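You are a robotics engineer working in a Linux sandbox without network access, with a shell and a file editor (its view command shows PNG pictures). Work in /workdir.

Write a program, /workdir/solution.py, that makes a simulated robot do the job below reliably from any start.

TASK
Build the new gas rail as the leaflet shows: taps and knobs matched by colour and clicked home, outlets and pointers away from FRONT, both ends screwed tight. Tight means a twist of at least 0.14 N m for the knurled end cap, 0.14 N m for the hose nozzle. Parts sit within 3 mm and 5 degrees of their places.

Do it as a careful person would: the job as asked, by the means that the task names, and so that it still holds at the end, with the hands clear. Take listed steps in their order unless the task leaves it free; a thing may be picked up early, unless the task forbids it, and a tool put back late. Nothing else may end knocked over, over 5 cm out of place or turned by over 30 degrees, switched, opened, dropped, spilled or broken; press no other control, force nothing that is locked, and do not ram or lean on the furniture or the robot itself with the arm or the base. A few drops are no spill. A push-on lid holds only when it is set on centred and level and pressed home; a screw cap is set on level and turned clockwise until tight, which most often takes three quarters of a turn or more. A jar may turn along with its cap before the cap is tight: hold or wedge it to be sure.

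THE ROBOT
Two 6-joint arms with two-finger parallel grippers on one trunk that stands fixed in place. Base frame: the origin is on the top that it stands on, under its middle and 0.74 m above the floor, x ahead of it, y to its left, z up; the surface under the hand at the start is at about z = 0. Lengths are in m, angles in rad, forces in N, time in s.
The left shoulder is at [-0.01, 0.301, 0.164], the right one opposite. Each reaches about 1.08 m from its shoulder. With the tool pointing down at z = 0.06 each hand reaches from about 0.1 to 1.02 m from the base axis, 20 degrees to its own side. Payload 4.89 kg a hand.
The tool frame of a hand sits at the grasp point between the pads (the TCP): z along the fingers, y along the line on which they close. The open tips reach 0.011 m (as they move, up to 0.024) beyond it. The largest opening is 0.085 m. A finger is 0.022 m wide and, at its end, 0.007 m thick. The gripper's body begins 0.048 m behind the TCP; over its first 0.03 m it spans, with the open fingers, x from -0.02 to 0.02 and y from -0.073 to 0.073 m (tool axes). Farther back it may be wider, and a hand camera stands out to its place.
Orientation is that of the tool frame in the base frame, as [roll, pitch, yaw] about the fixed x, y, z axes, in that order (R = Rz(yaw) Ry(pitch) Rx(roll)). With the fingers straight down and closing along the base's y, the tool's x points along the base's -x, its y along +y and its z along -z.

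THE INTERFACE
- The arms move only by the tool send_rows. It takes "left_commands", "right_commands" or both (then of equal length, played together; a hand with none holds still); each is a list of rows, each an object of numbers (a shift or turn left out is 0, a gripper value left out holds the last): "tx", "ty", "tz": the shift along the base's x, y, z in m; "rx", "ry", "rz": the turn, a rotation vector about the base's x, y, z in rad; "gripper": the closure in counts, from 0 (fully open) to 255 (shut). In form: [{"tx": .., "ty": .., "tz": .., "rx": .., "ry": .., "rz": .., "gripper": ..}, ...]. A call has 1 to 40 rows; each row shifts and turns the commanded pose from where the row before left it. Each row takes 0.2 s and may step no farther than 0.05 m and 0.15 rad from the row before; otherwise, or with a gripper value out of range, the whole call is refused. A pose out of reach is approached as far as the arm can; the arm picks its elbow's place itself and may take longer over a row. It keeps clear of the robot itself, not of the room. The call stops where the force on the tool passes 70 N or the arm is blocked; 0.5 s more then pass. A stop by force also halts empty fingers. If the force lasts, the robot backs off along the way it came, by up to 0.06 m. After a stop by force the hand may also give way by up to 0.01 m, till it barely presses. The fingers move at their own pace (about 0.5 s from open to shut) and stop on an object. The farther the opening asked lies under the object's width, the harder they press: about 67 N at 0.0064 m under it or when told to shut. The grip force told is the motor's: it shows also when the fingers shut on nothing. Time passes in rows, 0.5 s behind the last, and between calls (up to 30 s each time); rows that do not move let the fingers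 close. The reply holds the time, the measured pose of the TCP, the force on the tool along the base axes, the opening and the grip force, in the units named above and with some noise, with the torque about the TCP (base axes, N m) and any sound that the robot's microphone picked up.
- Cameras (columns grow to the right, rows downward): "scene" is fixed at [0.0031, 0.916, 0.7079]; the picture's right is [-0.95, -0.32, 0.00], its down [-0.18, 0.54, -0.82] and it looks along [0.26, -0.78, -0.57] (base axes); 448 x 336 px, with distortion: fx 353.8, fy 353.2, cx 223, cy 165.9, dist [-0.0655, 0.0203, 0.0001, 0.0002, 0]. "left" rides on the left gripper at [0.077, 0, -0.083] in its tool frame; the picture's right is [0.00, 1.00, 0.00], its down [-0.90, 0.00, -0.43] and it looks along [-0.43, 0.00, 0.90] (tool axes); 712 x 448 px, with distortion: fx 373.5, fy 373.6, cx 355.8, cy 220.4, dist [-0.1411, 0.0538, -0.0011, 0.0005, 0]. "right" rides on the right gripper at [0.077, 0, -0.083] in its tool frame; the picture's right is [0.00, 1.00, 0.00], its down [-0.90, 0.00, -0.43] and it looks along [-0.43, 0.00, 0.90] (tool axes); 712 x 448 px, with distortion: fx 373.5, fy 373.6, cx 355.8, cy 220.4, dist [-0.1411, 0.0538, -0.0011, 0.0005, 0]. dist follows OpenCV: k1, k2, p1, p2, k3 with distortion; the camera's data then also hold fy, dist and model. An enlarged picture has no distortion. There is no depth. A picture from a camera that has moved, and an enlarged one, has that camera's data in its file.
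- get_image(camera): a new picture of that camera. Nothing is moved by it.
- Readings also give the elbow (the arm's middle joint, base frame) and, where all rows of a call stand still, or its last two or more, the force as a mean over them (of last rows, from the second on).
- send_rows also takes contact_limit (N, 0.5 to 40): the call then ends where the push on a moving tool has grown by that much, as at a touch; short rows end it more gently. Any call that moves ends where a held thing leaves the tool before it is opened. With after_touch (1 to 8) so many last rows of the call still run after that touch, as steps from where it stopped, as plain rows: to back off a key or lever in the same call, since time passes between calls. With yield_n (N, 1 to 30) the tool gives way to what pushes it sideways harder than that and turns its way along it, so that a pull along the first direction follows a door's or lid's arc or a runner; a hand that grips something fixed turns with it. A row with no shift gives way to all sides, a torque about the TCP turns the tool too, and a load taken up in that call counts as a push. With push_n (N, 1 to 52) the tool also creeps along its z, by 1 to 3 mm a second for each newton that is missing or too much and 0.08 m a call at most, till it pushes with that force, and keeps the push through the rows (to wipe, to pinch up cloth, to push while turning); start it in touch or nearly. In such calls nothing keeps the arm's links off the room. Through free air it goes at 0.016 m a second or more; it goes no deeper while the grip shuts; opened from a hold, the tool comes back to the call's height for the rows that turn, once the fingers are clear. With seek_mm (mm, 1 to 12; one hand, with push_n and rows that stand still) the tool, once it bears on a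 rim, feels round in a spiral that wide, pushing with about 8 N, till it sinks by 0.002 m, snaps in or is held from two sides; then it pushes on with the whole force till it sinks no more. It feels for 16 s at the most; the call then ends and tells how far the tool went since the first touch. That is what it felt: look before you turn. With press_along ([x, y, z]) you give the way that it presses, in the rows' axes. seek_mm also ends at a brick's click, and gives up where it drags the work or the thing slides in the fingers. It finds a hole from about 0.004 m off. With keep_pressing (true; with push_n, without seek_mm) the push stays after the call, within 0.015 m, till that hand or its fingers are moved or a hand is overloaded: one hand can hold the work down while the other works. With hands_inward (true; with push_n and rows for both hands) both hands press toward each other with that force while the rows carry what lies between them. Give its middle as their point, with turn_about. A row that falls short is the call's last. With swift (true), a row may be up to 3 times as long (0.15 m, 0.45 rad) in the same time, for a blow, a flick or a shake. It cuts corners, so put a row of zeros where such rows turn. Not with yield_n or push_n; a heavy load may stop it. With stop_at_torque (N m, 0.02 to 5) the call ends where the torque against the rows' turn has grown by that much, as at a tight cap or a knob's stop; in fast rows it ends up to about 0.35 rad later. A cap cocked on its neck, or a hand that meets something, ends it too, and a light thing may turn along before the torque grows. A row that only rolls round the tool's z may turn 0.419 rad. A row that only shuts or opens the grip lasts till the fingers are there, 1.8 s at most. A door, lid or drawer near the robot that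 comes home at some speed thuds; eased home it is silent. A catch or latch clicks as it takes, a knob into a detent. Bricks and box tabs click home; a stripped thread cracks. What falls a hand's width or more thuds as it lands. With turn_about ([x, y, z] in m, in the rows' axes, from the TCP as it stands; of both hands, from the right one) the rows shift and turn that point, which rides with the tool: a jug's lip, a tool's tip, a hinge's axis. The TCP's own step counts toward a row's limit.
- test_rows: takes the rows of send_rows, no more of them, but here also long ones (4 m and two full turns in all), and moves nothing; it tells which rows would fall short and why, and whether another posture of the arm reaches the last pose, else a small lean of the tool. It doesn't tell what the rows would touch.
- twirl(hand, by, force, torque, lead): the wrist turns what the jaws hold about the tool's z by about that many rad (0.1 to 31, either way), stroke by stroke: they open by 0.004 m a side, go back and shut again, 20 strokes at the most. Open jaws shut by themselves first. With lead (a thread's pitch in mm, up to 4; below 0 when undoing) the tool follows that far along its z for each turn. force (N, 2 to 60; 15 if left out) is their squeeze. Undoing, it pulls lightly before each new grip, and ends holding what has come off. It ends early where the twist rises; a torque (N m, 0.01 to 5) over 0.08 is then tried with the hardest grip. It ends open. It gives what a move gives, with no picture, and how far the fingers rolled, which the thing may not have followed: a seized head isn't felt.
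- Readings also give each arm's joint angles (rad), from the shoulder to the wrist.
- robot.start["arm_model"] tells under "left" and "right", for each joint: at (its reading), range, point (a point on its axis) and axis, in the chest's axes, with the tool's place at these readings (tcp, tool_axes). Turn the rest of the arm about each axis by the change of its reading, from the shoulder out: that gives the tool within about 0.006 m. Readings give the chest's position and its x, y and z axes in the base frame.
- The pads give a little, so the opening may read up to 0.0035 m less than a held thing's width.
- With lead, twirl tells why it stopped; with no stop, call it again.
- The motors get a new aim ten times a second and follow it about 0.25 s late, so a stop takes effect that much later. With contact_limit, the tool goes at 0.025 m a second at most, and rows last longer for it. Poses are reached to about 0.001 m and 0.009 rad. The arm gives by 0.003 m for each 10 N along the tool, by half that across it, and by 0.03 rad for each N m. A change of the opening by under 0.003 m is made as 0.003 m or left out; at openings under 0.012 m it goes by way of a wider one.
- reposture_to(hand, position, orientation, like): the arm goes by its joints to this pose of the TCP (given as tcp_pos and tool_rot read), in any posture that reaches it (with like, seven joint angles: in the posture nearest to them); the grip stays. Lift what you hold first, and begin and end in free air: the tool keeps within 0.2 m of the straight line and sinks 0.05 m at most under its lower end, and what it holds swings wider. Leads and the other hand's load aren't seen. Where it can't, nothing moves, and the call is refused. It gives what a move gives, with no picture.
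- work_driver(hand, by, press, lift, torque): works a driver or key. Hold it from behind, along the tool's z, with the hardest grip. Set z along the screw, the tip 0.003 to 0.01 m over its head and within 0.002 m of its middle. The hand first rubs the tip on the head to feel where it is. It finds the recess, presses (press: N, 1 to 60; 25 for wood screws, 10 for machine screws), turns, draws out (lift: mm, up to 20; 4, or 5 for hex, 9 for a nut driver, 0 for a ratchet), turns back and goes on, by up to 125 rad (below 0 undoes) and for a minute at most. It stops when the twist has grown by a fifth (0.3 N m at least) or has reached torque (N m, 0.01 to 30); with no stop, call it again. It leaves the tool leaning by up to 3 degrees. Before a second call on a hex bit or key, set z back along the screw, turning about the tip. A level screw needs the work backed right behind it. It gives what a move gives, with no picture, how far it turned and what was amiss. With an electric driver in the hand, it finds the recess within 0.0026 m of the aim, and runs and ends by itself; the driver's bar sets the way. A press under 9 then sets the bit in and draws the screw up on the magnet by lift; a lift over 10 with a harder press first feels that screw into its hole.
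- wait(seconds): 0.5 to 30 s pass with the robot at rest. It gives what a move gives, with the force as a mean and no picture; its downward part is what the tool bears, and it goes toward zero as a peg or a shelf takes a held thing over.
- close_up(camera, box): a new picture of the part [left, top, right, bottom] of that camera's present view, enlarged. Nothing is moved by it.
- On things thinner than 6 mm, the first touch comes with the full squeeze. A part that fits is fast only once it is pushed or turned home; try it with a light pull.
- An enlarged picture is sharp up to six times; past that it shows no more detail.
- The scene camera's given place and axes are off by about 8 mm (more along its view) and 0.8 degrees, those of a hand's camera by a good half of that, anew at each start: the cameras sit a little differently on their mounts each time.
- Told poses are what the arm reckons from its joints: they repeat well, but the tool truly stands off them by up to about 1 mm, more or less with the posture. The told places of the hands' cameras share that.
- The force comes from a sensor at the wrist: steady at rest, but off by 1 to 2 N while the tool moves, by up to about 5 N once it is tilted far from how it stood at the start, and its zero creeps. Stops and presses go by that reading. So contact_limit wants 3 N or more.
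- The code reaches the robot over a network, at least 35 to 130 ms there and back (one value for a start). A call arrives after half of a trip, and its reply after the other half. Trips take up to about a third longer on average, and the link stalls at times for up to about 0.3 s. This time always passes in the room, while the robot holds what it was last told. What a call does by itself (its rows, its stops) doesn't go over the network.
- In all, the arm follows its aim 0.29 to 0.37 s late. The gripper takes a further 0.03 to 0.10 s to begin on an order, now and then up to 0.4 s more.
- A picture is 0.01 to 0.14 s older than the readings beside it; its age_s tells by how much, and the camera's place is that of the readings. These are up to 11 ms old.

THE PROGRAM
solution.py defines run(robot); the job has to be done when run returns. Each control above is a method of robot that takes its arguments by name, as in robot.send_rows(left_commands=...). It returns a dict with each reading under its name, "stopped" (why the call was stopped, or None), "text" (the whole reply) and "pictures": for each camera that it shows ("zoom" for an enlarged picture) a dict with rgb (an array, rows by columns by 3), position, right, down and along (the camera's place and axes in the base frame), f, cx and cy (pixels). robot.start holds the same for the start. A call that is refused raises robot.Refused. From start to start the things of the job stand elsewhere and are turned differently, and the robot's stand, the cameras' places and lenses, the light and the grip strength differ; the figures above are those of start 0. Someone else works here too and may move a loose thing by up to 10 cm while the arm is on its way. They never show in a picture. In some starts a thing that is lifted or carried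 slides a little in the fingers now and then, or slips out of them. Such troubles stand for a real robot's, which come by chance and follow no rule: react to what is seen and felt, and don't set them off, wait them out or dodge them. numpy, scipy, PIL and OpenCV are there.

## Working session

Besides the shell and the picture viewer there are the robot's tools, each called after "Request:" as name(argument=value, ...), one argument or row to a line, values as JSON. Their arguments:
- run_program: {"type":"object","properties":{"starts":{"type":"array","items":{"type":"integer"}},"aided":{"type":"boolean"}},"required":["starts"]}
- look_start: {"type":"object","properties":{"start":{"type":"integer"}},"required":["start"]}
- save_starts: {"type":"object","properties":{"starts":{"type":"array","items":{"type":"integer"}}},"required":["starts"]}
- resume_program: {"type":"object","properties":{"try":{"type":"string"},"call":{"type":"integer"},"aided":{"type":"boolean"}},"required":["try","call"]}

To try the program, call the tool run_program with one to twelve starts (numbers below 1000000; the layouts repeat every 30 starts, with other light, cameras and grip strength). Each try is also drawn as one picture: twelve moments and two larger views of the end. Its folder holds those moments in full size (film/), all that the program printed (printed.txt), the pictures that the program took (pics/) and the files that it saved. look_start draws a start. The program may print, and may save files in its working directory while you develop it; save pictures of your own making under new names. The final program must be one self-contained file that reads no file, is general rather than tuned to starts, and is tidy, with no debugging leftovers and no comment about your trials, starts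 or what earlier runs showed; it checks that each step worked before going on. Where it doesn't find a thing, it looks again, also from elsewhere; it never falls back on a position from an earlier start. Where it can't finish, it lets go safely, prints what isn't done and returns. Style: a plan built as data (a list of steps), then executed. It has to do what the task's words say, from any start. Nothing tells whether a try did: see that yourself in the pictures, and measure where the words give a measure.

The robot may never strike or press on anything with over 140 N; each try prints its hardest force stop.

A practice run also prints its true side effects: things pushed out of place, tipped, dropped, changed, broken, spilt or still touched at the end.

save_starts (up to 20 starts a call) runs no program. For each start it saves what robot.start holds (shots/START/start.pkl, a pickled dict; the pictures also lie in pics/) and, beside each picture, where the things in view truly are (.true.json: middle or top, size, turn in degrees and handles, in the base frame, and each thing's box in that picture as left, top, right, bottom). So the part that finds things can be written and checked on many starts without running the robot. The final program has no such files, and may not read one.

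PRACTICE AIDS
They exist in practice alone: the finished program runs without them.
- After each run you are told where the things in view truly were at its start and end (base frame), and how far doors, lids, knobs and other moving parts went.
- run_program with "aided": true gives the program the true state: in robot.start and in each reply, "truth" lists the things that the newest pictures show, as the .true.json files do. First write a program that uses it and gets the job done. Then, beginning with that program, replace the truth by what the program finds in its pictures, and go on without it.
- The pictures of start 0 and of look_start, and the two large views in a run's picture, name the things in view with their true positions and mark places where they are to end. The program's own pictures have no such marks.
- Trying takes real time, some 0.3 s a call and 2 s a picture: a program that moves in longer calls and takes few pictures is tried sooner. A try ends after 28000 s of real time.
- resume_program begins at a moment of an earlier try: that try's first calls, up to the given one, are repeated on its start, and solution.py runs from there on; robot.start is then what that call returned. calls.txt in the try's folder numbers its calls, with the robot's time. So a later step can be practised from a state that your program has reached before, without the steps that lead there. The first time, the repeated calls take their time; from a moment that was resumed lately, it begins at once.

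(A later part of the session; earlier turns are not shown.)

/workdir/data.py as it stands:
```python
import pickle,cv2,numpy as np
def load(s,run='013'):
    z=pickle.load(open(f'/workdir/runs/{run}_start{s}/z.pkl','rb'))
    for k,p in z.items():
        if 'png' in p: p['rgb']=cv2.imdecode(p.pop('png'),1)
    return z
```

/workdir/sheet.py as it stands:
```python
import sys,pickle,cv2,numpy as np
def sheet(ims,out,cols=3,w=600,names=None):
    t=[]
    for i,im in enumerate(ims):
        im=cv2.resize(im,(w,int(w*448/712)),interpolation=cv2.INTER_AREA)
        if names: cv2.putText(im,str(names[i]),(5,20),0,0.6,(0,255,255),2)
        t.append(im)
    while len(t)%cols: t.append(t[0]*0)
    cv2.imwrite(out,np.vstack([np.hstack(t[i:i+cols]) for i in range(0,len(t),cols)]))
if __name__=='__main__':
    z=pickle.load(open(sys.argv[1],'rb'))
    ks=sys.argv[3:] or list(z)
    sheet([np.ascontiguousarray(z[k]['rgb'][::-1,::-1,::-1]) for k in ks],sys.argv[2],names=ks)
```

```bash
cd /workdir; cat src/p6_job.py src/p7_plan.py
```

```text
# ---------------------------------------------------------------- the job

SEARCH_SPOTS = [(0.43, 0.03), (0.43, -0.12), (0.43, 0.18), (0.33, 0.03), (0.52, 0.03)]    # in the base frame
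SURVEY_SPOTS = dict(right=[(0.05, -0.22), (-0.08, -0.2)], left=[(0.05, 0.1), (0.05, 0.37)])    # on the board
FURTHER_SPOTS = dict(right=[(0.1, -0.35), (0.1, -0.08), (-0.05, -0.33), (-0.1, -0.05)], left=[(0.1, 0.25), (-0.06, 0.15), (0.1, 0)])
RELEASE_GAP = 0.012
TIGHT = 0.18    # N m, with a margin over the 0.14 that is asked


class Job:
    """The robot at the bench, and what it knows of the work."""

    def __init__(self, robot):
        self.arms = {side: Arm(robot, side) for side in ('left', 'right')}
        self.arm = None      # the arm at work; the other one is parked
        self.rail = self.board = None
        self.loose = []      # the parts that have been seen lying about
        self.filled = []     # the seats that have their part
        self.fastened = []
        self.taken = None    # the grip by which the held part was taken

    # ------------------------------------------------------------ moving about

    def built(self, but=None):
        return [(seat.kind.shape, seat.pose(self.rail)) for seat in self.filled if seat is not but]

    def obstacles(self, but=None):
        posts = [arm.base + lathe((78, 0), (78, 235)) for arm in self.arms.values()] + [lathe((65, 0), (65, 900))]
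        if self.board is None:
            return Obstacles(posts + [block((-900, -900, 0), (900, 900, 150))], np.eye(3))
        things = [(BOARD, self.board), (RAIL, self.rail), *self.built(but)]
        things += [(thing.kind.shape, thing.pose) for thing in self.loose if thing is not but]
        solids = [apply(pose, solid) for shape, pose in things for solid in shape.solids]
        return Obstacles(posts + solids + [apply(self.board, solid) for solid in SURROUNDINGS], self.board[:3, :3])

    def route(self, goal, opening):
        """The lowest clear way to a pose: straight up, across, and straight down. None if there is none."""
        arm, obstacles = self.arm, self.obstacles()
        for height in np.arange(0.06, 0.45, 0.02):
            ends = np.array([shifted(pose, max(0, height - pose[2, 3]) * Z) for pose in (arm.pose, goal)])
            joints, leeway = arm.solve(ends)
            length = max(norm(ends[1, :3, 3] - ends[0, :3, 3]) / 0.04, abs(joints[1] - joints[0]).max() / 0.11)
            path = np.linspace(*joints, 3 * min(int(length) + 1, 34) + 1)
            if leeway.min() > 0 and obstacles.room(*arm.balls(path, opening, arm.load), 0.012).min() > 0:
                return [ends[0], *(arm.links(path[3:-1:3])[:, -1] @ arm.tool if len(path) > 4 else []), ends[1], goal]
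        return None

    def travel(self, goal, opening=None, then=()):
        """Goes to a pose if there is a way there, and on to the poses that are to follow; says whether it did."""
        arm = self.arm
        poses = self.route(goal, max(arm.opening, opening or 0))
        if poses is None or not arm.allows([*poses, *then]):
            return False
        if poses[0][2, 3] > arm.pose[2, 3] + 0.002:
            arm.move(poses[0])
        arm.follow(poses[1:-1], poses[-1:], opening=opening)
        return True

    def go_above(self, tools, height, opening=None, but=None):
        """Goes to a height over the best of these tool poses; returns that pose."""
        costs = strain(self.arm, tools, opening or self.arm.opening + RELEASE_GAP, self.obstacles(but))
        for i in np.argsort(costs)[:12]:
            if costs[i] < np.inf and self.travel(shifted(tools[i], height * Z), opening, [tools[i]]):
                return tools[i]
        raise Setback(f'the {self.arm.side} hand has no clear way')

    def park(self, arm):
        place = frame(arm.base * [1, 0.7, 0] + [0.24, 0, 0.62], DOWN)
        if norm(arm.pose[:3, 3] - place[:3, 3]) > 0.02:
            self.arm = arm
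            if not self.travel(place, OPEN):
                raise Setback(f'the {arm.side} arm cannot be parked')

    def use(self, arm):
        for other in self.arms.values():
            if other is not arm:
                self.park(other)
        self.arm = arm
        return arm

    # ------------------------------------------------------------ looking

    def look(self, point=None, half=0.04, behind=()):
        """A view that leaves out what lies behind the fingers and behind some other things."""
        arm = self.arm
        return arm.picture(point, half).hide([(hand_shape(arm.opening), arm.pose), *behind])

    def look_at_rail(self):
        arm = self.arm
        load = [(arm.load.kind.shape, arm.pose @ arm.load.pose)] if arm.load else []
        return self.look(behind=self.built() + load)

    def look_at_bench(self, point=None):
        return self.look(point, 0.05, [(MANIFOLD, self.rail), *self.built()])

    def find_rail(self):
        for x, y in SEARCH_SPOTS:
            if self.travel(self.arm.overhead(np.array([x, y, 0.47])), None if self.arm.load else OPEN):
                view = self.look_at_rail()
                merit, pose = max((fit_rail(view, guess, 20) for guess in rail_guesses(view)), key=itemgetter(0), default=(0, None))
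                if merit > 0.35:
                    self.rail = pose
                    return view
        raise Setback('the rail is not to be seen')

    def set_up(self, side):
        """Finds the rail and the board, and calibrates this hand's camera on them."""
        arm = self.use(self.arms[side])
        views = [self.find_rail()]
        self.board = self.rail
        for heading, y in ((70, 0.06), (0, 0), (-70, -0.06)):
            if self.travel(self.rail @ frame([0, y, 0.22], turn(heading * DEG * Z) @ DOWN)):
                views.append(self.look_at_rail())
        self.rail, misfit = calibrate(views, self.rail)
        if len(views) < 4 or misfit > 1:
            arm.camera.mount = frame()
            raise Setback(f'the {side} camera could not be calibrated')
        view = views[0].hide([(RAIL, self.rail)])
        self.board = refine(view, BOARD, slide(view, BOARD, self.rail, 20, 2.5)[1], [9, 9, .1, .1, .1, 2], (5, 4, 3, 2, 2))
        balance_colours(view, self.board)

    def check_rail(self):
        """Measures the rail anew from where the hand is, as it stands loose; says whether it was seen."""
        merit, pose = fit_rail(self.look_at_rail(), self.rail)
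        if merit > 0.35:
            self.rail = pose
        return merit > 0.35

    def hover(self, seat, tools, height, opening=None):
        """Goes over a seat, wherever the rail may have got to; the tool's poses are given in the seat's frame."""
        self.go_above(seat.pose(self.rail) @ tools, height, opening, but=seat)
        if not self.check_rail():
            self.find_rail()
            self.go_above(seat.pose(self.rail) @ tools, height, opening, but=seat)
            self.check_rail()

    def terrain(self, points):
        """The height of the surface under each point."""
        heights = np.zeros(len(points))
        for pose, solid in ((self.board, BOARD.solids[0]), (self.board, BOARD.solids[1]), (self.rail, RAIL.solids[0])):
            heights[(abs(apply(inv(pose), points) - solid.mean(0)) < np.ptp(solid, axis=0) / 2)[:, :2].all(1)] = solid[:, 2].max()
        return heights

    def identify(self, point, kinds):
        """Takes a close look at a point; notes and returns the part that lies there, if any."""
        thing = recognise(self.look_at_bench(point), kinds, point, self.terrain)
        if thing is None or thing.score < 0.22:
            return None
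        twins = [other for other in self.loose if norm(other.middle - thing.middle) < 0.02]
        if any(other.score > thing.score for other in twins):
            return None
        self.loose = [other for other in self.loose if other not in twins] + [thing]
        return thing

    def scan(self, spot):
        """Looks down from over a spot of the board, and brings the list of loose parts up to date."""
        if not self.travel(self.arm.overhead(apply(self.board, np.r_[spot, 0.42])), OPEN):
            return
        view = self.look_at_bench()
        found = blobs(view)

        def at(thing, pixel):
            return norm(view.pixels(thing.middle) - pixel) < 25 * view.scale(thing.middle)

        self.loose = [thing for thing in self.loose if not view.shows(thing.middle) or any(at(thing, pixel) for pixel, _ in found)]
        for pixel, shares in found:
            point = view.ground(pixel, 0.022)
            x, y, _ = apply(inv(self.board), point)
            on_bench = x < 0.175 and -0.41 < y < 0.475 and point[0] > 0.02
            near = view.shows(point) and angle(view.pose[:3, 3] - point, Z) < 35 * DEG
            if on_bench and near and suspects(shares) and not any(at(thing, pixel) and thing.score > 0.4 for thing in self.loose):
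                self.identify(point, suspects(shares))

    def survey(self, side):
        self.use(self.arms[side])
        for spot in SURVEY_SPOTS[side]:
            self.scan(spot)

    def find(self, kind):
        """A loose part of this kind; looks round the bench for it if none is known."""
        sides = sorted(self.arms, key=lambda side: self.arms[side] is not self.arm)
        spots = [(side, spot) for table in (SURVEY_SPOTS, FURTHER_SPOTS) for side in sides for spot in table[side]]
        while not any(thing.kind is kind for thing in self.loose):
            if not spots:
                raise Setback(f'no {kind.name} is to be seen')
            for thing in self.loose:
                thing.score *= 0.5 if thing.kind.family == kind.family else 1
            side, spot = spots.pop(0)
            self.use(self.arms[side])
            self.scan(spot)
        return max((thing for thing in self.loose if thing.kind is kind), key=lambda thing: thing.score)

    def look_again(self, thing):
        self.loose.remove(thing)
        seen = self.identify(thing.middle, [kind for kind in KINDS if kind.family == thing.kind.family])
        if seen is None or seen.kind is not thing.kind:
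            raise Setback(f'the {thing.kind.name} is not where it was seen')
        return seen

    def check_load(self):
        """Measures how the part lies in the fingers: it can only shift along the pads and pitch between them."""
        arm, load = self.arm, self.arm.load
        shape, axes = load.kind.shape, arm.pose[:3, :3]
        expected, middle = arm.pose @ load.pose, apply(arm.pose, load.middle)
        view = self.look(middle, 0.042)
        guesses = [nudged(expected, middle, np.array([x, 0, z, 0, pitch, 0]), axes)
                   for x, z, pitch in product((-4, -2, 0, 2, 4), (-2, 0, 2, 4, 6, 8), (-16, -8, 0, 8, 16))]
        guesses.sort(key=lambda pose: agreement(view, shape, pose, 0.7)[0])
        merit, pose = polish(view, shape, [expected] + guesses[-4:], [2, 0.4, 2, 0.4, 4, 0.4], axes)
        if merit < 0.2:
            raise Setback(f'the {load.kind.name} is not seen in the fingers')
        load.pose = inv(arm.pose) @ pose

    # ------------------------------------------------------------ taking and putting

    def seat_poses(self, seat):
        return seat.pose(self.rail) @ seat.spins

    def spare_poses(self, thing):
        """Where a part that cannot go straight to its seat may be set down: upright, or else lying handily."""
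        others = [other.middle for other in self.loose if other is not thing]
        spots = [self.board @ frame([-0.1, y, 0.012]) for y in (0, 0.06, -0.06, 0.12, -0.12)]
        spot = max(spots, key=lambda spot: min([0.1] + [norm(spot[:3, 3] - other) for other in others]))
        shape = thing.kind.shape
        standing = [spot @ spins(24)] if shape.points[:, 2].min() >= 0 else []
        lying = np.array([turn(side * np.pi / 2 * Z) @ turn(side * np.pi / 2 * Y) for side in (1, -1)])
        return standing + [spot @ frame(-(shape.points @ lying[:, 2].T).min(0)[:, None] * Z, lying)]

    def choose(self, thing, seat):
        """The best grip by which the part can get to its seat, or else to a better place."""
        obstacles = self.obstacles(but=thing)
        for goals in [self.seat_poses(seat), *self.spare_poses(thing)]:
            refusals = 0
            for grip in grips(self.arms.values(), thing, obstacles, self.arm):
                ends = goals @ inv(grip.load.pose)
                ends = ends[ends[:, 2, 2] < -np.cos(66 * DEG)]
                if len(ends) and strain(grip.arm, ends, thing.kind.width + RELEASE_GAP, obstacles).min() < np.inf:
                    self.use(grip.arm)
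                    poses = self.route(shifted(grip.tool, LOOK_FROM * Z), grip.opening)
                    if poses and grip.arm.allows([*poses, grip.tool]):
                        grip.goals = goals
                        return grip
                    refusals += 1
                    if refusals > 40:
                        break
        raise Setback(f'there is no way to take the {thing.kind.name}')

    def take(self, seat):
        """Picks up a part for this seat."""
        thing = self.find(seat.kind)
        grip = self.choose(thing, seat)
        for _ in range(3):
            self.travel(shifted(grip.tool, LOOK_FROM * Z), grip.opening)
            thing = self.look_again(thing)
            grip = self.choose(thing, seat)
            if norm(grip.arm.pose[:2, 3] - grip.tool[:2, 3]) < 0.025:
                break
        arm = grip.arm
        if not self.travel(shifted(grip.tool, 0.035 * Z), grip.opening):
            raise Setback(f'there is no way to the {thing.kind.name}')
        self.loose.remove(thing)
        self.descend(grip.tool)
        arm.grip(0)
        if abs(arm.opening + 0.0005 - thing.kind.width) > 0.003:
            raise Setback(f'the fingers did not close on the {thing.kind.name}')
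        miss = (grip.tool[:3, 3] - arm.pose[:3, 3]) @ arm.pose[:3, :3] * [1, 0, 1]
        arm.load, self.taken = Thing(thing.kind, shifted(grip.load.pose, miss)), grip

    def descend(self, tool):
        """Lowers the open hand to a pose below it."""
        arm, idle = self.arm, self.arm.force
        for _ in range(3):
            arm.lower(arm.pose[2, 3] - tool[2, 3], 0.005)
            if arm.pose[2, 3] < tool[2, 3] + 0.0015:
                return
            if norm(arm.force - idle) > 3:
                break
        raise Setback('the fingers met something on their way down')

    def set_down(self, tools):
        arm, kind = self.arm, self.arm.load.kind
        part = self.go_above(shifted(tools, 0.001 * Z), 0.02) @ arm.load.pose
        idle = arm.force
        arm.lower(0.024)
        arm.give_way(idle)
        arm.let_go(kind.width + RELEASE_GAP)
        self.loose.append(Thing(kind, part, 0.3))

    def insert(self, seat):
        """Brings the held part over its seat, lines it up by sight and lowers it in."""
        arm, kind = self.arm, seat.kind
        depth = kind.entry - kind.home
        for _ in range(3):
            self.hover(seat, seat.spins @ inv(arm.load.pose), depth + 0.02)
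            self.check_load()
            tool = min(self.seat_poses(seat) @ inv(arm.load.pose), key=lambda pose: norm(turn_between(arm.pose, pose)))

            def height():
                return arm.pose[2, 3] - tool[2, 3]

            arm.move(shifted(tool, (depth + 0.009) * Z))
            arm.home_in(shifted(tool, (depth + 0.004) * Z))
            idle, arm.clicked = arm.force, False
            arm.lower(height() - kind.proud + 0.003)
            inside = max(depth, height()) - 0.005
            if height() > inside:
                arm.send(np.repeat(STILL, 3, 0), push_n=8, seek_mm=4, press_along=[0, 0, -1])
            if height() < inside:
                for _ in range(3):
                    arm.give_way(idle, 1)
                    if height() > kind.proud + 0.0025:
                        arm.lower(height() - kind.proud)
                arm.load = None
                self.filled.append(seat)
                return
            arm.rise(depth + 0.02 - height())
        raise Setback(f'the {kind.name} does not go onto its seat')

    def put_on(self, seat):
        for _ in range(4):
            if seat in self.filled:
                return
            if not self.arm.load:
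                self.take(seat)
            if norm(self.taken.goals[0] - seat.pose(self.rail)) < 0.05:
                self.insert(seat)
            else:
                self.set_down(self.taken.goals @ inv(self.arm.load.pose))
        raise Setback(f'the {seat.kind.name} cannot be turned upright')

    # ------------------------------------------------------------ fastening

    def examine(self, seat):
        """Lets go, looks at a seated part from above, and returns how far it stands proud of its home."""
        arm, kind = self.arm, seat.kind
        if arm.gripping:
            arm.let_go(kind.width + RELEASE_GAP)
        self.hover(seat, seat.top_grips, 0.06, kind.width + RELEASE_GAP)
        home = seat.pose(self.rail)
        view = self.look(apply(home, kind.shape.middle), 0.042)
        merit, pose = polish(view, kind.shape, [shifted(home, z * MM * Z) for z in (0, 2.5, 5, 10)], [0.5, 0.5, 3, 2, 2, 6])
        if merit < 0.2:
            self.filled.remove(seat)
            self.fastened = [other for other in self.fastened if other is not seat]
            raise Setback(f'the {kind.name} is not on its seat')
        error = angle(pose[:3, 2], Z) if kind.round else norm(turn_between(home, pose))
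        if error > 5 * DEG:
            raise Setback(f'the {kind.name} sits askew')
        return pose[2, 3] - home[2, 3]

    def regrip(self, seat):
        """Puts the open fingers round a seated part, from straight above."""
        proud = np.clip(self.examine(seat), 0, seat.kind.proud)
        tools = shifted(seat.pose(self.rail), proud * Z) @ seat.top_grips
        tool = min(tools, key=lambda pose: norm(turn_between(self.arm.pose, pose)))
        self.arm.move(shifted(tool, 0.03 * Z))
        self.descend(tool)
        self.arm.home_in(tool)

    def click(self, seat):
        """Presses a seated part straight down, harder and harder, until it clicks."""
        arm = self.arm
        if seat in self.fastened:
            return
        if not arm.clicked and (not arm.gripping or angle(arm.pose[:3, 2], -Z) > 15 * DEG):
            self.regrip(seat)
            arm.grip(0)
        idle = arm.force
        for _ in range(20):
            push = arm.force[2] - idle[2]
            if arm.clicked or push > 60:
                break
            arm.give_way(idle, push + 6)
        for _ in range(2):
            arm.give_way(idle)
        if not arm.clicked:
            raise Setback(f'the {seat.kind.name} does not click home')
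        self.fastened.append(seat)

    def screw(self, seat):
        """Turns a seated part clockwise, stroke by stroke, until it resists; then tightens it with the hardest grip."""
        arm, width = self.arm, seat.kind.width
        if seat in self.fastened:
            return
        self.regrip(seat)
        lowest = (seat.pose(self.rail) @ seat.top_grips)[0, 2, 3] - 0.001
        sense = np.sign(arm.axes[-1, 2])

        def twist(by, pace, sink=0, **limits):
            steps = divided(np.r_[0, 0, 0, -by * arm.pose[:3, 2]], widest=pace)
            return arm.send(np.vstack([np.r_[-sink * Z, 0, 0, 0], steps]), **limits)

        def wind_back():
            arm.grip(width + 0.009)
            twist(2.8 - sense * arm.roll, 0.41)

        for stroke in range(7):
            wind_back()
            arm.grip(width - 0.002)
            resists = twist(-5.6, 0.41, np.clip(arm.pose[2, 3] - lowest, 0, 0.0012), stop_at_torque=0.1)
            if resists or stroke > 2:
                if sense * arm.roll < -1.5:
                    wind_back()
                arm.grip(0)
                twist(-1.2, 0.1, stop_at_torque=1.35 * TIGHT)
                if abs(arm.read('ft_torque')[2]) > TIGHT:
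                    self.fastened.append(seat)
                    return
        raise Setback(f'the {seat.kind.name} does not get tight')

    def inspect(self, seat):
        if abs(self.examine(seat)) > 0.003:
            self.fastened = [other for other in self.fastened if other is not seat]
            raise Setback(f'the {seat.kind.name} is not home')

    # ------------------------------------------------------------ setbacks

    def let_go_safely(self):
        """Puts a held part back where it came from, and opens the hand."""
        arm = self.arm
        if arm.load:
            self.set_down(self.taken.tool[None])
        elif arm.gripping:
            arm.let_go(arm.opening + RELEASE_GAP)

    def recover(self):
        self.let_go_safely()
        if self.board is not None:
            x, y, _ = apply(inv(self.board), self.arm.pose[:3, 3])
            self.scan((np.clip(x + 0.05, -0.08, 0.08), np.clip(y, -0.3, 0.3)))

    def stand_clear(self, _=None):
        self.let_go_safely()
        for arm in self.arms.values():
            self.park(arm)


# ---------------------------------------------------------------- the plan

@dataclass
class Step:
    title: str
    subject: object
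    actions: tuple


SCREWED = Job.put_on, Job.screw, Job.inspect
CLICKED = Job.put_on, Job.click, Job.inspect
PLAN = [
    *(Step(f'look over the bench with the {side} hand', side, (Job.set_up, Job.survey)) for side in ('right', 'left')),
    Step('screw on the hose nozzle', Seat(NOZZLE, STUD_Y['nozzle']), SCREWED),
    Step('screw on the end cap', Seat(CAP, STUD_Y['cap']), SCREWED),
    *(Step(f'click in the {colour} tap', Seat(TAPS[colour], y), CLICKED) for colour, y in SOCKET_Y.items()),
    *(Step(f'set a switch on the {colour} tap', Seat(SWITCH, y), (Job.put_on, Job.inspect)) for colour, y in SOCKET_Y.items()),
    *(Step(f'click on the {colour} knob', Seat(KNOBS[colour], y), CLICKED) for colour, y in SOCKET_Y.items()),
]
ATTEMPTS = 7


def attempt(robot, job, actions, *subject):
    """Does the actions in turn; says whether they all went through."""
    try:
        for action in actions:
            action(job, *subject)
    except (Setback, robot.Refused) as setback:
        print(f'Setback: {setback}')
        return False
    return True


def carry_out(robot, job, step):
    for _ in range(ATTEMPTS):
        if attempt(robot, job, step.actions, step.subject):
            return True
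        attempt(robot, job, [Job.recover])
    return False


def run(robot):
    job, left_to_do = Job(robot), list(PLAN)
    while left_to_do and carry_out(robot, job, left_to_do[0]):
        left_to_do.pop(0)
    attempt(robot, job, [Job.stand_clear])
    print('Not done: ' + '; '.join(step.title for step in left_to_do) if left_to_do else 'The gas rail is built.')
```

```bash
cd /workdir; cat dev.py; cat ov.py; cat dv.py; ls runs/016_start19 | head -80
```

```text
"""Development wrapper: logs to log.txt and saves overlays; main.py stays clean."""
import os; os.environ['OMP_NUM_THREADS']='1'; os.environ['OPENBLAS_NUM_THREADS']='1'
import sys,time,functools,traceback,importlib.util,pickle
import numpy as np, cv2
cv2.setNumThreads(1)
spec=importlib.util.spec_from_file_location('main','/workdir/main.py'); m=importlib.util.module_from_spec(spec); sys.modules['main']=m; spec.loader.exec_module(m)
np.set_printoptions(precision=1,suppress=True,linewidth=200)
S=dict(t=0,n=0,job=None,k=0,truth=None,depth=0,bad=0,calls=0)
MAXBAD,MAXT,MAXCPU=8,1900,420
class Abort(BaseException): pass
LOG=open('log.txt','w')
def log(*a): print(f"{S['t']:6.1f} #{S['calls']}",' '*S['depth'],*a,file=LOG,flush=True)
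def P(p): return f"{p[:3,3]*1e3} tilt{m.angle(p[:3,2],m.Z)/m.DEG:.0f} z>{np.arctan2(p[1,2],p[0,2])/m.DEG:.0f} x>{np.arctan2(p[1,0],p[0,0])/m.DEG:.0f}"
_vi=m.View.__init__
def vi(v,p,c): _vi(v,p,c); v.picture=p
m.View.__init__=vi
def draw(v,shape,pose,name,**extra):
    im=np.ascontiguousarray(v.rgb[...,::-1]).copy()
    if shape is not None:
        px=v.outline(shape,pose)[1]
        for u in px[m.sample(v.free,px)>0]: cv2.circle(im,tuple((u*16).round().astype(int)),14,(255,0,255),-1,cv2.LINE_AA,4)
    S['k']+=1; f=f"o{S['k']:03d}_{name.replace(' ','_')}"; cv2.imwrite(f+'.jpg',im,[1,80])
    p=dict(v.picture); p['png']=cv2.imencode('.png',p.pop('rgb'))[1]
    j=S['job']; a=j.arm
    pickle.dump(dict(p=p,mount=v.camera.mount,tint=v.camera.tint,free=np.packbits(v.free),pose=pose,rail=j.rail,board=j.board,tool=a.pose,opening=a.opening,truth=S['truth'],**extra),open(f+'.pkl','wb'))
    return f[:4]
class Proxy:
    def __init__(s,r): s._r=r; s.start=r.start; s.Refused=r.Refused
    def __getattr__(s,name):
        def f(**k):
            if S['t']>MAXT or S['bad']>MAXBAD or time.process_time()>MAXCPU: raise Abort()
            r=getattr(s._r,name)(**k); S['t']=r.get('time',S['t']); S['calls']+=1
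            if name=='send_rows':
                h='left' if 'left_commands' in k else 'right'; rows=k[h+'_commands']
                d=np.array([[x.get(c,0) for c in('tx','ty','tz','rx','ry','rz')] for x in rows]).sum(0)
                log('.',h[0],len(rows),d[:3]*1e3,f'{np.linalg.norm(d[3:]):.2f}',rows[0].get('gripper',''),' '.join(f'{a[:4]}={b}' for a,b in k.items() if 'comm' not in a and 'along' not in a),'->',np.array(r[h+'_tcp_pos'])*1e3,'F',np.array(r[h+'_ft_force']),'Tz',r[h+'_ft_torque'][2],'w',round(r[h+'_gripper_width']*1e3,1),round(r[h+'_finger_force']),'q',round(r[h+'_joint angles'][-1],2),r.get('heard') or '',(r['stopped'] or '').split('hand): ')[-1].split('; the commanded')[0][:110])
            elif name=='test_rows':
                if 'short' in r['text']: log('oracle',r['text'][:200])
            if r.get('truth'): S['truth']=r['truth']['things'] if isinstance(r['truth'],dict) else r['truth']
            return r
        return f
def wrap(owner,name,after=None,before=None):
    fn=getattr(owner,name)
    @functools.wraps(fn)
    def g(*a,**k):
        if before: log(*before(*a,**k))
        S['depth']+=1; t0=time.process_time()
        try: r=fn(*a,**k)
        finally: S['depth']-=1
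        if after: log(*after(r,*a,**k),f'{time.process_time()-t0:.1f}s')
        return r
    setattr(owner,name,g)
_ji=m.Job.__init__
def ji(j,r): _ji(j,r); S['job']=j
m.Job.__init__=ji
def tr(p):
    if not S['truth']: return ''
    t=min((t for t in S['truth'] if 'centre' in t),key=lambda t:np.linalg.norm(t['centre']-p)); return f"TRUE {t['name'][:12]} {(t['centre']-p)*1e3} y{t.get('yaw')} t{t.get('tilt')}" if np.linalg.norm(t['centre']-p)<.03 else 'JUNK'
def ident(t,v,kinds,point,_):
    f=draw(v,t and t.kind.shape,t and t.pose,'id',kinds=[k.name for k in kinds],point=point,kind=t and t.kind.name,score=t and t.score)
    return ('ID',t.kind.name,f'{t.score:.2f}',t.middle*1e3,P(t.pose).split('] ')[1],len(kinds),f,tr(t.middle)) if t else ('ID none',point*1e3,len(kinds),f,tr(point))
wrap(m,'recognise',ident)
_pol=m.polish
def pol(v,shape,guesses,*a,**k):
    r=_pol(v,shape,guesses,*a,**k)
    who=sys._getframe(1).f_code.co_name
    if who!='fitted':
        g=guesses[0]; ax=a[1] if len(a)>1 else np.eye(3); kind=[x.name for x in m.KINDS if x.shape is shape][0]
        log('FIT',who,kind,f'{r[0]:.2f}','d',(m.apply(r[1],shape.middle)-m.apply(g,shape.middle))@ax*1e3,m.turn_between(g,r[1])@ax/m.DEG,draw(v,shape,r[1],who,guess=g,kind=kind,score=r[0]))
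    return r
m.polish=pol
wrap(m,'fit_rail',lambda r,v,g,*a:('RAIL',f'{r[0]:.2f}',r[1][:3,3]*1e3,(r[1][:3,3]-g[:3,3])*1e3,f'{np.arctan2(r[1][1,0],r[1][0,0])/m.DEG:.2f}',draw(v,m.RAIL,r[1],'rail',guess=g) if r[0]<.45 else ''))
wrap(m,'calibrate',lambda r,v,g:('CAL',len(v),P(r[0]),f'{r[1]:.2f}',v[0].camera.mount[:3,3]*1e3,m.turn_between(np.eye(4),v[0].camera.mount)/m.DEG))
wrap(m.Job,'choose',lambda g,job,t,seat:('GRIP',t.kind.name,g.arm.side,f'cost {g.cost:.1f} lean {m.angle(g.tool[:3,2],-m.Z)/m.DEG:.0f} slant {m.slant(g.load.pose)/m.DEG:.0f} open {g.opening*1e3:.0f}','tool',g.tool[:3,3]*1e3,'hold',g.load.middle*1e3,g.load.pose[:3,2].round(2).tolist(),'goal',g.goals[0][:3,3]*1e3))
def nm(x): return x.kind.name if isinstance(x,m.Seat) else x if isinstance(x,str) else np.array(x)*1e3 if isinstance(x,tuple) else ''
for n in('set_up','put_on','screw','click','inspect','recover','insert','set_down','scan','regrip'):
    wrap(m.Job,n,before=lambda job,*a,n=n:('==',n,*[nm(x) for x in a]))
for st in m.PLAN: st.actions=tuple(getattr(m.Job,a.__name__) for a in st.actions)
def _print(*a): S['bad']+=1; log('!!',*a); print(f"{S['t']:.0f}",*a)
m.print=_print
def run(robot):
    try: m.run(Proxy(robot))
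    except Abort: log('!! ABORT'); print('ABORT')
    except Exception: log('!!',traceback.format_exc()); raise
    finally: log('!! cpu',round(time.process_time()))
import sys,glob,cv2
from sheet import sheet
d=glob.glob(f'/workdir/runs/{sys.argv[1]}*')[0] if '/' not in sys.argv[1] else sys.argv[1]
fs=[glob.glob(f'{d}/o{int(k):03d}_*.jpg')[0] for k in sys.argv[2:]]
n=len(fs); cols=1 if n==1 else 2 if n<=4 else 3 if n<=9 else 4
sheet([cv2.imread(f) for f in fs],'/workdir/v/a.png',cols=cols,w=712 if n<=4 else 520 if n<=9 else 400,names=[f.split('/')[-1][:-4] for f in fs])
import os; os.environ['OMP_NUM_THREADS']='1'; os.environ['OPENBLAS_NUM_THREADS']='1'
from main import *
import main
cv2.setNumThreads(1)
from data import load
from sheet import sheet
import pickle,time,json,sys,glob
np.set_printoptions(precision=1,suppress=True,linewidth=170)
def draw(v,shape,pose,im=None,col=(255,0,255),spots=False):
    if im is None: im=np.ascontiguousarray(v.rgb[...,::-1]).copy()
    px=v.outline(shape,pose)[1]
    for u in px[sample(v.free,px)>0]: cv2.circle(im,tuple((u*16).round().astype(int)),14,col,-1,cv2.LINE_AA,4)
    if spots:
        for n,us in shape.surfaces(apply(inv(pose),v.pose[:3,3])):
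            for u in v.pixels(apply(pose,us)): cv2.circle(im,tuple((u*16).round().astype(int)),14,(255,255,0),-1,cv2.LINE_AA,4)
    return im
def crop(v,im,X,mm=45):
    c=v.pixels(X); h=int(mm*v.scale(X)); w=int(h*712/448)
    return cv2.getRectSubPix(im,(2*w,2*h),tuple(map(float,c)))
def truth(p,name): return [t for t in p['truth'] if name in t['name']]
def fake(rail,board=None):
    j=object.__new__(Job); j.rail=rail; j.board=rail if board is None else board; return j
def pic(f):
    p=json.load(open(f[:-4]+'.json')); p['rgb']=cv2.imread(f)[...,::-1].copy(); return p
def tool_of(v):
    return v.told@inv(frame([.077,0,-.083],turn(Y*-25.6*DEG)@np.array([[0,-1,0],[1,0,0],[0,0,1.]])))
STARTS=[2,7,13,19,22,24,25,26]
calls.txt
film
film.png
log.txt
o001_rail.jpg
o001_rail.pkl
o002_id.jpg
o002_id.pkl
o003_id.jpg
o003_id.pkl
o004_id.jpg
o004_id.pkl
o005_id.jpg
o005_id.pkl
o006_id.jpg
o006_id.pkl
o007_id.jpg
o007_id.pkl
o008_id.jpg
o008_id.pkl
o009_id.jpg
o009_id.pkl
o010_id.jpg
o010_id.pkl
o011_id.jpg
o011_id.pkl
o012_id.jpg
o012_id.pkl
o013_id.jpg
o013_id.pkl
o014_id.jpg
o014_id.pkl
o015_id.jpg
o015_id.pkl
o016_id.jpg
o016_id.pkl
o017_id.jpg
o017_id.pkl
o018_id.jpg
o018_id.pkl
o019_rail.jpg
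o019_rail.pkl
o020_id.jpg
o020_id.pkl
o021_id.jpg
o021_id.pkl
o022_id.jpg
o022_id.pkl
o023_id.jpg
o023_id.pkl
o024_id.jpg
o024_id.pkl
o025_id.jpg
o025_id.pkl
o026_id.jpg
o026_id.pkl
o027_id.jpg
o027_id.pkl
o028_id.jpg
o028_id.pkl
o029_id.jpg
o029_id.pkl
o030_id.jpg
o030_id.pkl
o031_id.jpg
o031_id.pkl
o032_id.jpg
o032_id.pkl
o033_id.jpg
o033_id.pkl
o034_id.jpg
o034_id.pkl
o035_id.jpg
o035_id.pkl
o036_id.jpg
o036_id.pkl
o037_id.jpg
o037_id.pkl
o038_id.jpg
o038_id.pkl
```

```bash
cd /workdir; grep -v ' \. [lr] ' runs/016_start19/log.txt | cut -c1-210
```

```text
   0.0 #0  == set_up right
   6.4 #5   RAIL 0.23 [319.2 130.    0.1] [-0.8  1.7  0.1] -179.89 o001 0.2s
   6.4 #5   RAIL 0.55 [319.3 129.    0.1] [-0.7  0.7  0.1] 0.08  0.1s
  18.7 #14   CAL 4 [322.4 130.3   0. ] tilt0 z>-33 x>0 0.07 [0.1 1.5 1.7] [-0.2  0.2 -0.1] 1.2s
  18.7 #14  == scan [  50. -220.]
  24.6 #18   ID blue knob 0.78 [ 393.7 -188.7   20. ] tilt0 z>-21 x>19 4 o002 TRUE small contro [-1.7 -1.3  5. ] y-70.0 t0 0.7s
  24.6 #19   ID ignition switch 0.66 [404.8   9.   17.5] tilt0 z>69 x>-0 1 o003 TRUE ignition swi [-0.8 -2.   0.5] y135.0 t0 0.7s
  24.6 #20   ID ignition switch 0.62 [227.7 -26.6  17.5] tilt0 z>156 x>1 1 o004 TRUE ignition swi [-0.7 -1.4  0.5] y-45.0 t0 0.7s
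  24.6 #21   ID ignition switch 0.68 [ 206.1 -131.2   17.5] tilt0 z>-171 x>-1 1 o005 TRUE ignition swi [-1.1 -0.8  0.5] y118.0 t0 0.8s
  24.6 #22   ID green knob 0.80 [ 313.7 -189.    20. ] tilt0 z>-91 x>-35 8 o006 TRUE medium contr [-1.7 -1.   5. ] y-125.0 t0 1.2s
  24.6 #23   ID white knob 0.79 [ 233.8 -189.2   20. ] tilt0 z>-143 x>10 4 o007 TRUE large contro [-1.8 -0.8  5. ] y-80.0 t0 0.6s
  24.6 #24   ID end cap 0.26 [351.3 -24.5  35. ] tilt0 z>167 x>-1 4 o008 JUNK 2.5s
  24.6 #25   ID end cap 0.12 [307.6 -11.6  36.9] tilt89 z>-91 x>93 1 o009 JUNK 0.7s
  24.6 #26   ID end cap 0.09 [513.6  44.3  11.6] tilt177 z>20 x>-62 1 o010 JUNK 0.7s
  24.6 #27   ID end cap 0.15 [ 508.6 -220.2   11. ] tilt0 z>-64 x>1 4 o011 JUNK 2.4s
  24.6 #27  == scan [ -80. -200.]
  38.7 #31   ID end cap 0.26 [329.4 -12.3  35.9] tilt175 z>91 x>-62 4 o012 JUNK 2.3s
  38.7 #32   ID end cap 0.11 [ 196.9 -296.    11. ] tilt0 z>54 x>0 4 o013 JUNK 2.2s
  38.7 #33   ID end cap 0.16 [295.2 -21.7  35. ] tilt180 z>6 x>-62 4 o014 JUNK 2.3s
  38.7 #34   ID end cap 0.19 [293.1  25.2  35. ] tilt0 z>0 x>-0 1 o015 JUNK 0.7s
  38.7 #35   ID end cap 0.22 [17.7 40.8 11.7] tilt176 z>21 x>-63 4 o016 JUNK 1.2s
  38.7 #36   ID blue knob 0.23 [ 397.9 -191.2   20. ] tilt0 z>-123 x>75 4 o017 TRUE small contro [-5.9  1.2  5. ] y-70.0 t0 1.3s
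  38.7 #37   ID end cap 0.09 [ 34.3 -27.6  11. ] tilt0 z>66 x>-0 1 o018 JUNK 0.3s
  38.7 #37  == set_up left
  56.6 #42   RAIL 0.23 [325.4 125.6  -0.1] [ 0.3  0.9 -0.1] -179.89 o019 0.1s
  56.6 #42   RAIL 0.52 [325.4 126.8  -0.1] [ 0.3  2.1 -0.1] 0.09  0.1s
  67.6 #51   CAL 4 [322.8 131.1   0. ] tilt0 z>6 x>1 0.04 [ 1.8 -2.9 -5.1] [-0.3  0.4 -0.3] 1.2s
  67.6 #51  == scan [ 50. 100.]
  73.1 #55   ID hose nozzle 0.56 [445.6 296.3  25.3] tilt89 z>121 x>-47 4 o020 TRUE hose nozzle [-8.6  8.7  0.7] y121.0 t90 1.0s
  73.1 #56   ID end cap 0.26 [353.6  -5.7  35. ] tilt0 z>171 x>-2 4 o021 JUNK 2.1s
  73.1 #57   ID white tap 0.64 [232.7 380.6  40. ] tilt0 z>-25 x>91 4 o022 TRUE large gas ta [-0.7  7.4  7. ] y0.0 t0 1.7s
  73.1 #58   ID end cap 0.10 [301.7  -8.   36.8] tilt90 z>180 x>-34 1 o023 JUNK 0.7s
  73.1 #59   ID end cap 0.19 [319.9 280.4  35.3] tilt179 z>-0 x>-62 1 o024 JUNK 0.7s
  73.1 #60   ID end cap 0.22 [351.  281.1  35. ] tilt0 z>-114 x>0 1 o025 JUNK 0.4s
  73.1 #61   ID blue tap 0.65 [392.8 382.5  40. ] tilt0 z>1 x>91 4 o026 TRUE small gas ta [-0.8  5.5  7. ] y0.0 t0 1.9s
  73.1 #62   ID green tap 0.63 [312.4 381.5  40. ] tilt0 z>-12 x>90 4 o027 TRUE medium gas t [-0.4  6.5  7. ] y0.0 t0 1.7s
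  73.1 #63   ID white tap 0.13 [393.  366.5  40. ] tilt0 z>-21 x>89 5 o028 TRUE small gas ta [-1.  21.5  7. ] y0.0 t0 5.4s
  73.1 #64   ID end cap 0.07 [334.3 387.2  40.9] tilt89 z>180 x>-3 1 o029 TRUE medium gas t [-22.3   0.8   6.1] y0.0 t0 0.4s
  73.1 #65   ID white tap 0.04 [326.6 376.1  41.6] tilt89 z>-1 x>-116 5 o030 TRUE medium gas t [-14.6  11.9   5.4] y0.0 t0 4.9s
  73.1 #66   ID white tap 0.18 [440.  305.7  24. ] tilt0 z>26 x>121 4 o031 TRUE hose nozzle [-3.  -0.7  2. ] y121.0 t90 2.9s
  73.1 #66  == scan [ 50. 370.]
 100.7 #70   ID end cap 0.15 [302.1 295.5  35. ] tilt0 z>-80 x>-0 1 o032 JUNK 0.7s
 100.7 #71   ID end cap 0.16 [352.9 294.3  35. ] tilt0 z>-81 x>-1 1 o033 JUNK 0.5s
 100.7 #72   ID white tap 0.06 [233.  398.4  40. ] tilt0 z>179 x>-75 4 o034 TRUE large gas ta [ -1.  -10.4   7. ] y0.0 t0 5.3s
 100.7 #73   ID white tap 0.11 [403.4 406.6  40. ] tilt0 z>3 x>-104 4 o035 TRUE small gas ta [-11.4 -18.6   7. ] y0.0 t0 5.7s
 100.7 #74   ID blue tap 0.10 [308.4 405.3  40. ] tilt0 z>-61 x>-77 4 o036 TRUE medium gas t [  3.6 -17.3   7. ] y0.0 t0 5.6s
 100.7 #75   ID end cap 0.10 [258.5 610.4  11. ] tilt0 z>80 x>-0 1 o037 JUNK 0.4s
 100.7 #76   ID end cap 0.35 [383.4 561.2  13.8] tilt84 z>98 x>-79 1 o038 TRUE knurled end  [-1.4 -3.2 -0.8] y6.0 t87 0.7s
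 100.7 #77   ID end cap 0.10 [190.8 544.1  11. ] tilt0 z>-87 x>-0 1 o039 JUNK 0.6s
 100.7 #78   ID green tap 0.04 [331.7 397.5  42.4] tilt10 z>114 x>180 5 o040 TRUE medium gas t [-19.7  -9.5   4.6] y0.0 t0 5.4s
 100.7 #79   ID ignition switch 0.19 [374.4 608.2  14.8] tilt88 z>29 x>-151 1 o041 JUNK 0.8s
 100.7 #80   ID end cap 0.06 [337.4 377.1  40.9] tilt89 z>167 x>-13 1 o042 TRUE medium gas t [-25.4  10.9   6.1] y0.0 t0 0.5s
 100.7 #80  == put_on hose nozzle
 100.7 #81   GRIP hose nozzle left cost 2.9 lean 30 slant 59 open 43 tool [438.2 308.4  41.9] hold [-4.  -0.  21.5] [0.86, -0.0, -0.51] goal [324.1  -8.9  74. ] 0.2s
 132.6 #84   ID hose nozzle 0.57 [446.  294.4  25.2] tilt90 z>122 x>-164 1 o043 TRUE hose nozzle [-9.  10.6  0.8] y121.0 t90 0.4s
 132.6 #85   GRIP hose nozzle left cost 3.1 lean 30 slant 60 open 43 tool [438.4 306.4  41.8] hold [-4.  -0.  21.5] [0.87, -0.0, -0.5] goal [324.1  -8.9  74. ] 0.2s
 139.4 #89   == insert hose nozzle
 147.1 #93    RAIL 0.67 [322.5 130.   -0.3] [-0.4 -1.1 -0.3] 0.38  0.1s
 147.1 #94    FIT check_load hose nozzle 0.58 d [-2.1  0.3  7.5] [ 0.  18.1  0.1] o044
 174.8 #103  == screw hose nozzle
 174.8 #103   == regrip hose nozzle
 181.0 #108    RAIL 0.87 [322.2 130.3  -0. ] [-0.3  0.3  0.2] 0.44  0.2s
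 181.0 #109    FIT examine hose nozzle 0.54 d [0.  0.3 4.6] [ 1.1 -0.2 -0.4] o045
 231.9 #132  == inspect hose nozzle
 235.8 #137   RAIL 0.77 [321.8 131.8  -0.1] [-0.4  1.5 -0. ] 0.56  0.2s
 235.8 #138   FIT examine hose nozzle 0.50 d [-0.1 -0.  -1.3] [ 2.1  0.1 -0.1] o046
 235.8 #138  == put_on end cap
 235.8 #139   GRIP end cap left cost 3.0 lean 20 slant 64 open 42 tool [382.  571.1  29.8] hold [-4.  -0.  18.5] [0.9, 0.0, -0.44] goal [320.4 271.8  73.9] 0.2s
 244.6 #142   ID end cap 0.17 [382.2 568.   11. ] tilt0 z>10 x>0 1 o047 TRUE knurled end  [ -0.2 -10.    2. ] y6.0 t87 0.5s
 244.6 #142  !! Setback: the end cap is not where it was seen
 244.6 #142  == recover
 244.6 #142   == scan [ 80. 300.]
 250.6 #146    ID end cap 0.16 [353.8 292.2  35. ] tilt0 z>-34 x>-0 1 o048 JUNK 0.4s
 250.6 #147    ID end cap 0.17 [303.4 295.4  35. ] tilt0 z>-56 x>-1 1 o049 JUNK 0.4s
 250.6 #148    ID end cap 0.40 [382.4 560.2  13.1] tilt88 z>100 x>-85 1 o050 TRUE knurled end  [-0.4 -2.2 -0.1] y6.0 t87 0.8s
 250.6 #149    ID white tap 0.12 [306.5 392.9  41.3] tilt90 z>168 x>-102 4 o051 TRUE medium gas t [ 5.5 -4.9  5.7] y0.0 t0 5.5s
 250.6 #150    ID white tap 0.12 [233.9 397.1  40. ] tilt0 z>-58 x>-86 4 o052 TRUE large gas ta [-1.9 -9.1  7. ] y0.0 t0 5.1s
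 250.6 #151    ID end cap 0.10 [260.2 603.9  11. ] tilt0 z>2 x>-0 1 o053 JUNK 0.5s
 250.6 #152    ID end cap 0.10 [334.6 417.5  25.4] tilt86 z>-90 x>91 1 o054 JUNK 0.6s
 250.6 #153    ID end cap 0.07 [190.8 544.2  11. ] tilt0 z>91 x>-0 1 o055 JUNK 0.4s
 250.6 #154    ID end cap 0.05 [330.5 384.1  39.2] tilt179 z>-78 x>-62 1 o056 TRUE medium gas t [-18.5   3.9   7.8] y0.0 t0 0.4s
 250.6 #155    ID end cap 0.12 [324.5 252.6  37.5] tilt94 z>1 x>2 4 o057 JUNK 2.0s
 250.6 #155  == put_on end cap
 250.6 #156   GRIP end cap left cost 2.4 lean 10 slant 78 open 42 tool [381.7 563.6  32.8] hold [ 0. -0. 20.] [0.98, 0.0, -0.21] goal [221.7 130.7  22.9] 1.7s
 274.8 #159   ID end cap 0.18 [382.5 568.2  11. ] tilt0 z>-8 x>-0 1 o058 TRUE knurled end  [ -0.5 -10.2   2. ] y6.0 t87 0.5s
 274.8 #159  !! Setback: the end cap is not where it was seen
 274.8 #159  == recover
 274.8 #159   == scan [ 80. 300.]
 280.5 #163    ID end cap 0.16 [354.1 292.   35. ] tilt0 z>-167 x>0 1 o059 JUNK 0.5s
 280.5 #164    ID end cap 0.18 [302.6 296.   35. ] tilt0 z>10 x>0 1 o060 JUNK 0.5s
 280.5 #165    ID end cap 0.41 [382.3 560.1  13.1] tilt88 z>100 x>-83 1 o061 TRUE knurled end  [-0.3 -2.1 -0.1] y6.0 t87 0.7s
 280.5 #166    ID hose nozzle 0.15 [394.5 389.9  38.5] tilt0 z>131 x>0 4 o062 TRUE small gas ta [-2.5 -1.9  8.5] y0.0 t0 5.6s
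 280.5 #167    ID white tap 0.13 [306.1 393.2  41.3] tilt90 z>167 x>-103 4 o063 TRUE medium gas t [ 5.9 -5.2  5.7] y0.0 t0 5.2s
 280.5 #168    ID white tap 0.08 [218.6 393.   41.7] tilt88 z>-178 x>-88 4 o064 TRUE large gas ta [13.4 -5.   5.3] y0.0 t0 4.8s
 280.5 #169    ID end cap 0.08 [259.3 606.   11. ] tilt0 z>39 x>-1 1 o065 JUNK 0.4s
 280.5 #170    ID end cap 0.10 [334.8 417.3  25.4] tilt87 z>-89 x>91 1 o066 JUNK 0.5s
 280.5 #171    ID end cap 0.06 [330.5 383.7  39.2] tilt179 z>-76 x>-62 1 o067 TRUE medium gas t [-18.5   4.3   7.8] y0.0 t0 0.3s
 280.5 #172    ID white knob 0.11 [322.1 265.8  43.5] tilt178 z>126 x>147 4 o068 JUNK 1.5s
 280.5 #173    ID end cap 0.07 [190.  544.4  11. ] tilt0 z>-156 x>-0 1 o069 JUNK 0.4s
 280.5 #173  == put_on end cap
 280.5 #174   GRIP end cap left cost 2.4 lean 10 slant 78 open 42 tool [381.7 563.5  32.8] hold [ 0. -0. 20.] [0.98, -0.0, -0.21] goal [221.7 130.7  22.9] 1.7s
 308.9 #177   ID end cap 0.14 [382.5 567.6  11.4] tilt178 z>12 x>-61 1 o070 TRUE knurled end  [-0.5 -9.6  1.6] y6.0 t87 0.4s
 308.9 #177  !! Setback: the end cap is not where it was seen
 308.9 #177  == recover
 308.9 #177   == scan [ 80. 300.]
 314.5 #181    ID end cap 0.16 [353.9 292.7  35. ] tilt0 z>-71 x>0 1 o071 JUNK 0.5s
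 314.5 #182    ID end cap 0.17 [302.9 295.8  35. ] tilt0 z>85 x>0 1 o072 JUNK 0.5s
 314.5 #183    ID end cap 0.25 [383.1 556.5  25.5] tilt86 z>99 x>-81 1 o073 TRUE knurled end  [ -1.1   1.5 -12.5] y6.0 t87 0.7s
 314.5 #184    ID hose nozzle 0.17 [394.8 390.   38.5] tilt0 z>85 x>-1 4 o074 TRUE small gas ta [-2.8 -2.   8.5] y0.0 t0 5.6s
 314.5 #185    ID white tap 0.13 [306.7 393.5  41.5] tilt88 z>164 x>8 4 o075 TRUE medium gas t [ 5.3 -5.5  5.5] y0.0 t0 5.8s
 314.5 #186    ID white tap 0.09 [234.2 397.4  40. ] tilt0 z>-1 x>-85 4 o076 TRUE large gas ta [-2.2 -9.4  7. ] y0.0 t0 5.0s
 314.5 #187    ID end cap 0.10 [256.5 611.7  11.7] tilt176 z>97 x>-62 1 o077 JUNK 0.4s
 314.5 #188    ID end cap 0.07 [191.9 544.1  11. ] tilt0 z>89 x>-0 1 o078 JUNK 0.5s
 314.5 #189    ID end cap 0.09 [334.2 396.4  41.4] tilt94 z>91 x>91 1 o079 TRUE medium gas t [-22.2  -8.4   5.6] y0.0 t0 0.5s
 314.5 #190    ID end cap 0.06 [330.7 383.8  39.2] tilt179 z>-79 x>-62 1 o080 TRUE medium gas t [-18.7   4.2   7.8] y0.0 t0 0.4s
 314.5 #191    ID end cap 0.12 [324.6 251.3  37.5] tilt94 z>1 x>1 4 o081 JUNK 2.0s
 314.5 #191  == put_on end cap
 314.5 #192   GRIP end cap left cost 0.5 lean 0 slant 0 open 42 tool [354.8 -26.6  50.5] hold [ 4.   0.  15.5] [0.0, 0.0, -1.0] goal [320.4 271.8  73.9] 0.3s
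 341.9 #195   ID end cap 0.18 [344.8 -26.   36.8] tilt90 z>3 x>-10 1 o082 JUNK 0.7s
 341.9 #195  !! Setback: the end cap is not where it was seen
 341.9 #195  == recover
 341.9 #195   == scan [  80. -158.]
 345.9 #199    ID end cap 0.27 [354.5 -21.   35. ] tilt0 z>23 x>-0 1 o083 JUNK 0.5s
 345.9 #200    ID end cap 0.08 [ 464.9 -289.7   11. ] tilt0 z>52 x>0 4 o084 JUNK 2.1s
 345.9 #201    ID white tap 0.23 [311.5 -10.7  36. ] tilt0 z>-101 x>91 5 o085 JUNK 5.4s
 345.9 #201  == put_on end cap
 345.9 #202   GRIP end cap left cost 0.4 lean 0 slant 0 open 42 tool [358.4 -22.1  50.5] hold [ 4.   0.  15.5] [-0.0, -0.0, -1.0] goal [320.4 271.8  73.9] 0.3s
 357.8 #205   ID end cap 0.14 [339.6 -19.1  35. ] tilt0 z>-112 x>-1 1 o086 JUNK 0.7s
 357.8 #205  !! Setback: the end cap is not where it was seen
 357.8 #205  == recover
 357.8 #205   == scan [  80.  -153.5]
 361.8 #209    ID end cap 0.24 [354.9 -22.1  35. ] tilt0 z>39 x>0 1 o087 JUNK 0.5s
 361.8 #210    ID white tap 0.19 [311.9 -10.6  36. ] tilt0 z>90 x>89 5 o088 JUNK 5.4s
 361.8 #211    ID end cap 0.10 [ 465.  -291.6   11. ] tilt0 z>-129 x>0 4 o089 JUNK 2.3s
 361.8 #211  == put_on end cap
 361.8 #211  !! Setback: there is no way to take the end cap
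 361.8 #211  == recover
 361.8 #211   == scan [  80.  -154.6]
 399.6 #215    ID end cap 0.28 [353.4 -20.8  35. ] tilt0 z>-147 x>-0 1 o090 JUNK 0.5s
 399.6 #216    ID blue knob 0.10 [ 462.2 -278.7   19.2] tilt178 z>80 x>4 4 o091 JUNK 2.3s
 399.6 #217    ID white tap 0.22 [310.7 -10.6  36. ] tilt0 z>-85 x>91 5 o092 JUNK 5.9s
 399.6 #217  == put_on end cap
 399.6 #218   GRIP end cap left cost 0.5 lean 0 slant 0 open 42 tool [357.3 -21.9  50.5] hold [ 4.   0.  15.5] [0.0, -0.0, -1.0] goal [320.4 271.8  73.9] 0.4s
 412.2 #221   ID end cap 0.13 [339.5 -18.7  37.1] tilt92 z>-81 x>-84 1 o093 JUNK 0.8s
 412.2 #221  !! Setback: the end cap is not where it was seen
 412.2 #221  == recover
 412.2 #221   == scan [  80.  -153.1]
 416.3 #225    ID end cap 0.26 [353.4 -21.6  35. ] tilt0 z>-168 x>0 1 o094 JUNK 0.5s
 416.3 #226    ID end cap 0.10 [ 463.3 -285.5   11. ] tilt0 z>93 x>0 4 o095 JUNK 2.3s
 416.3 #227    ID white tap 0.22 [311.7 -10.7  36. ] tilt0 z>-54 x>89 5 o096 JUNK 5.7s
 429.3 #229  !! Not done: screw on the end cap; click in the blue tap; click in the green tap; click in the white tap; set a switch on the blue tap; set a switch on the green tap; set a switch on the white tap;
 429.3 #229  !! cpu 231
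```

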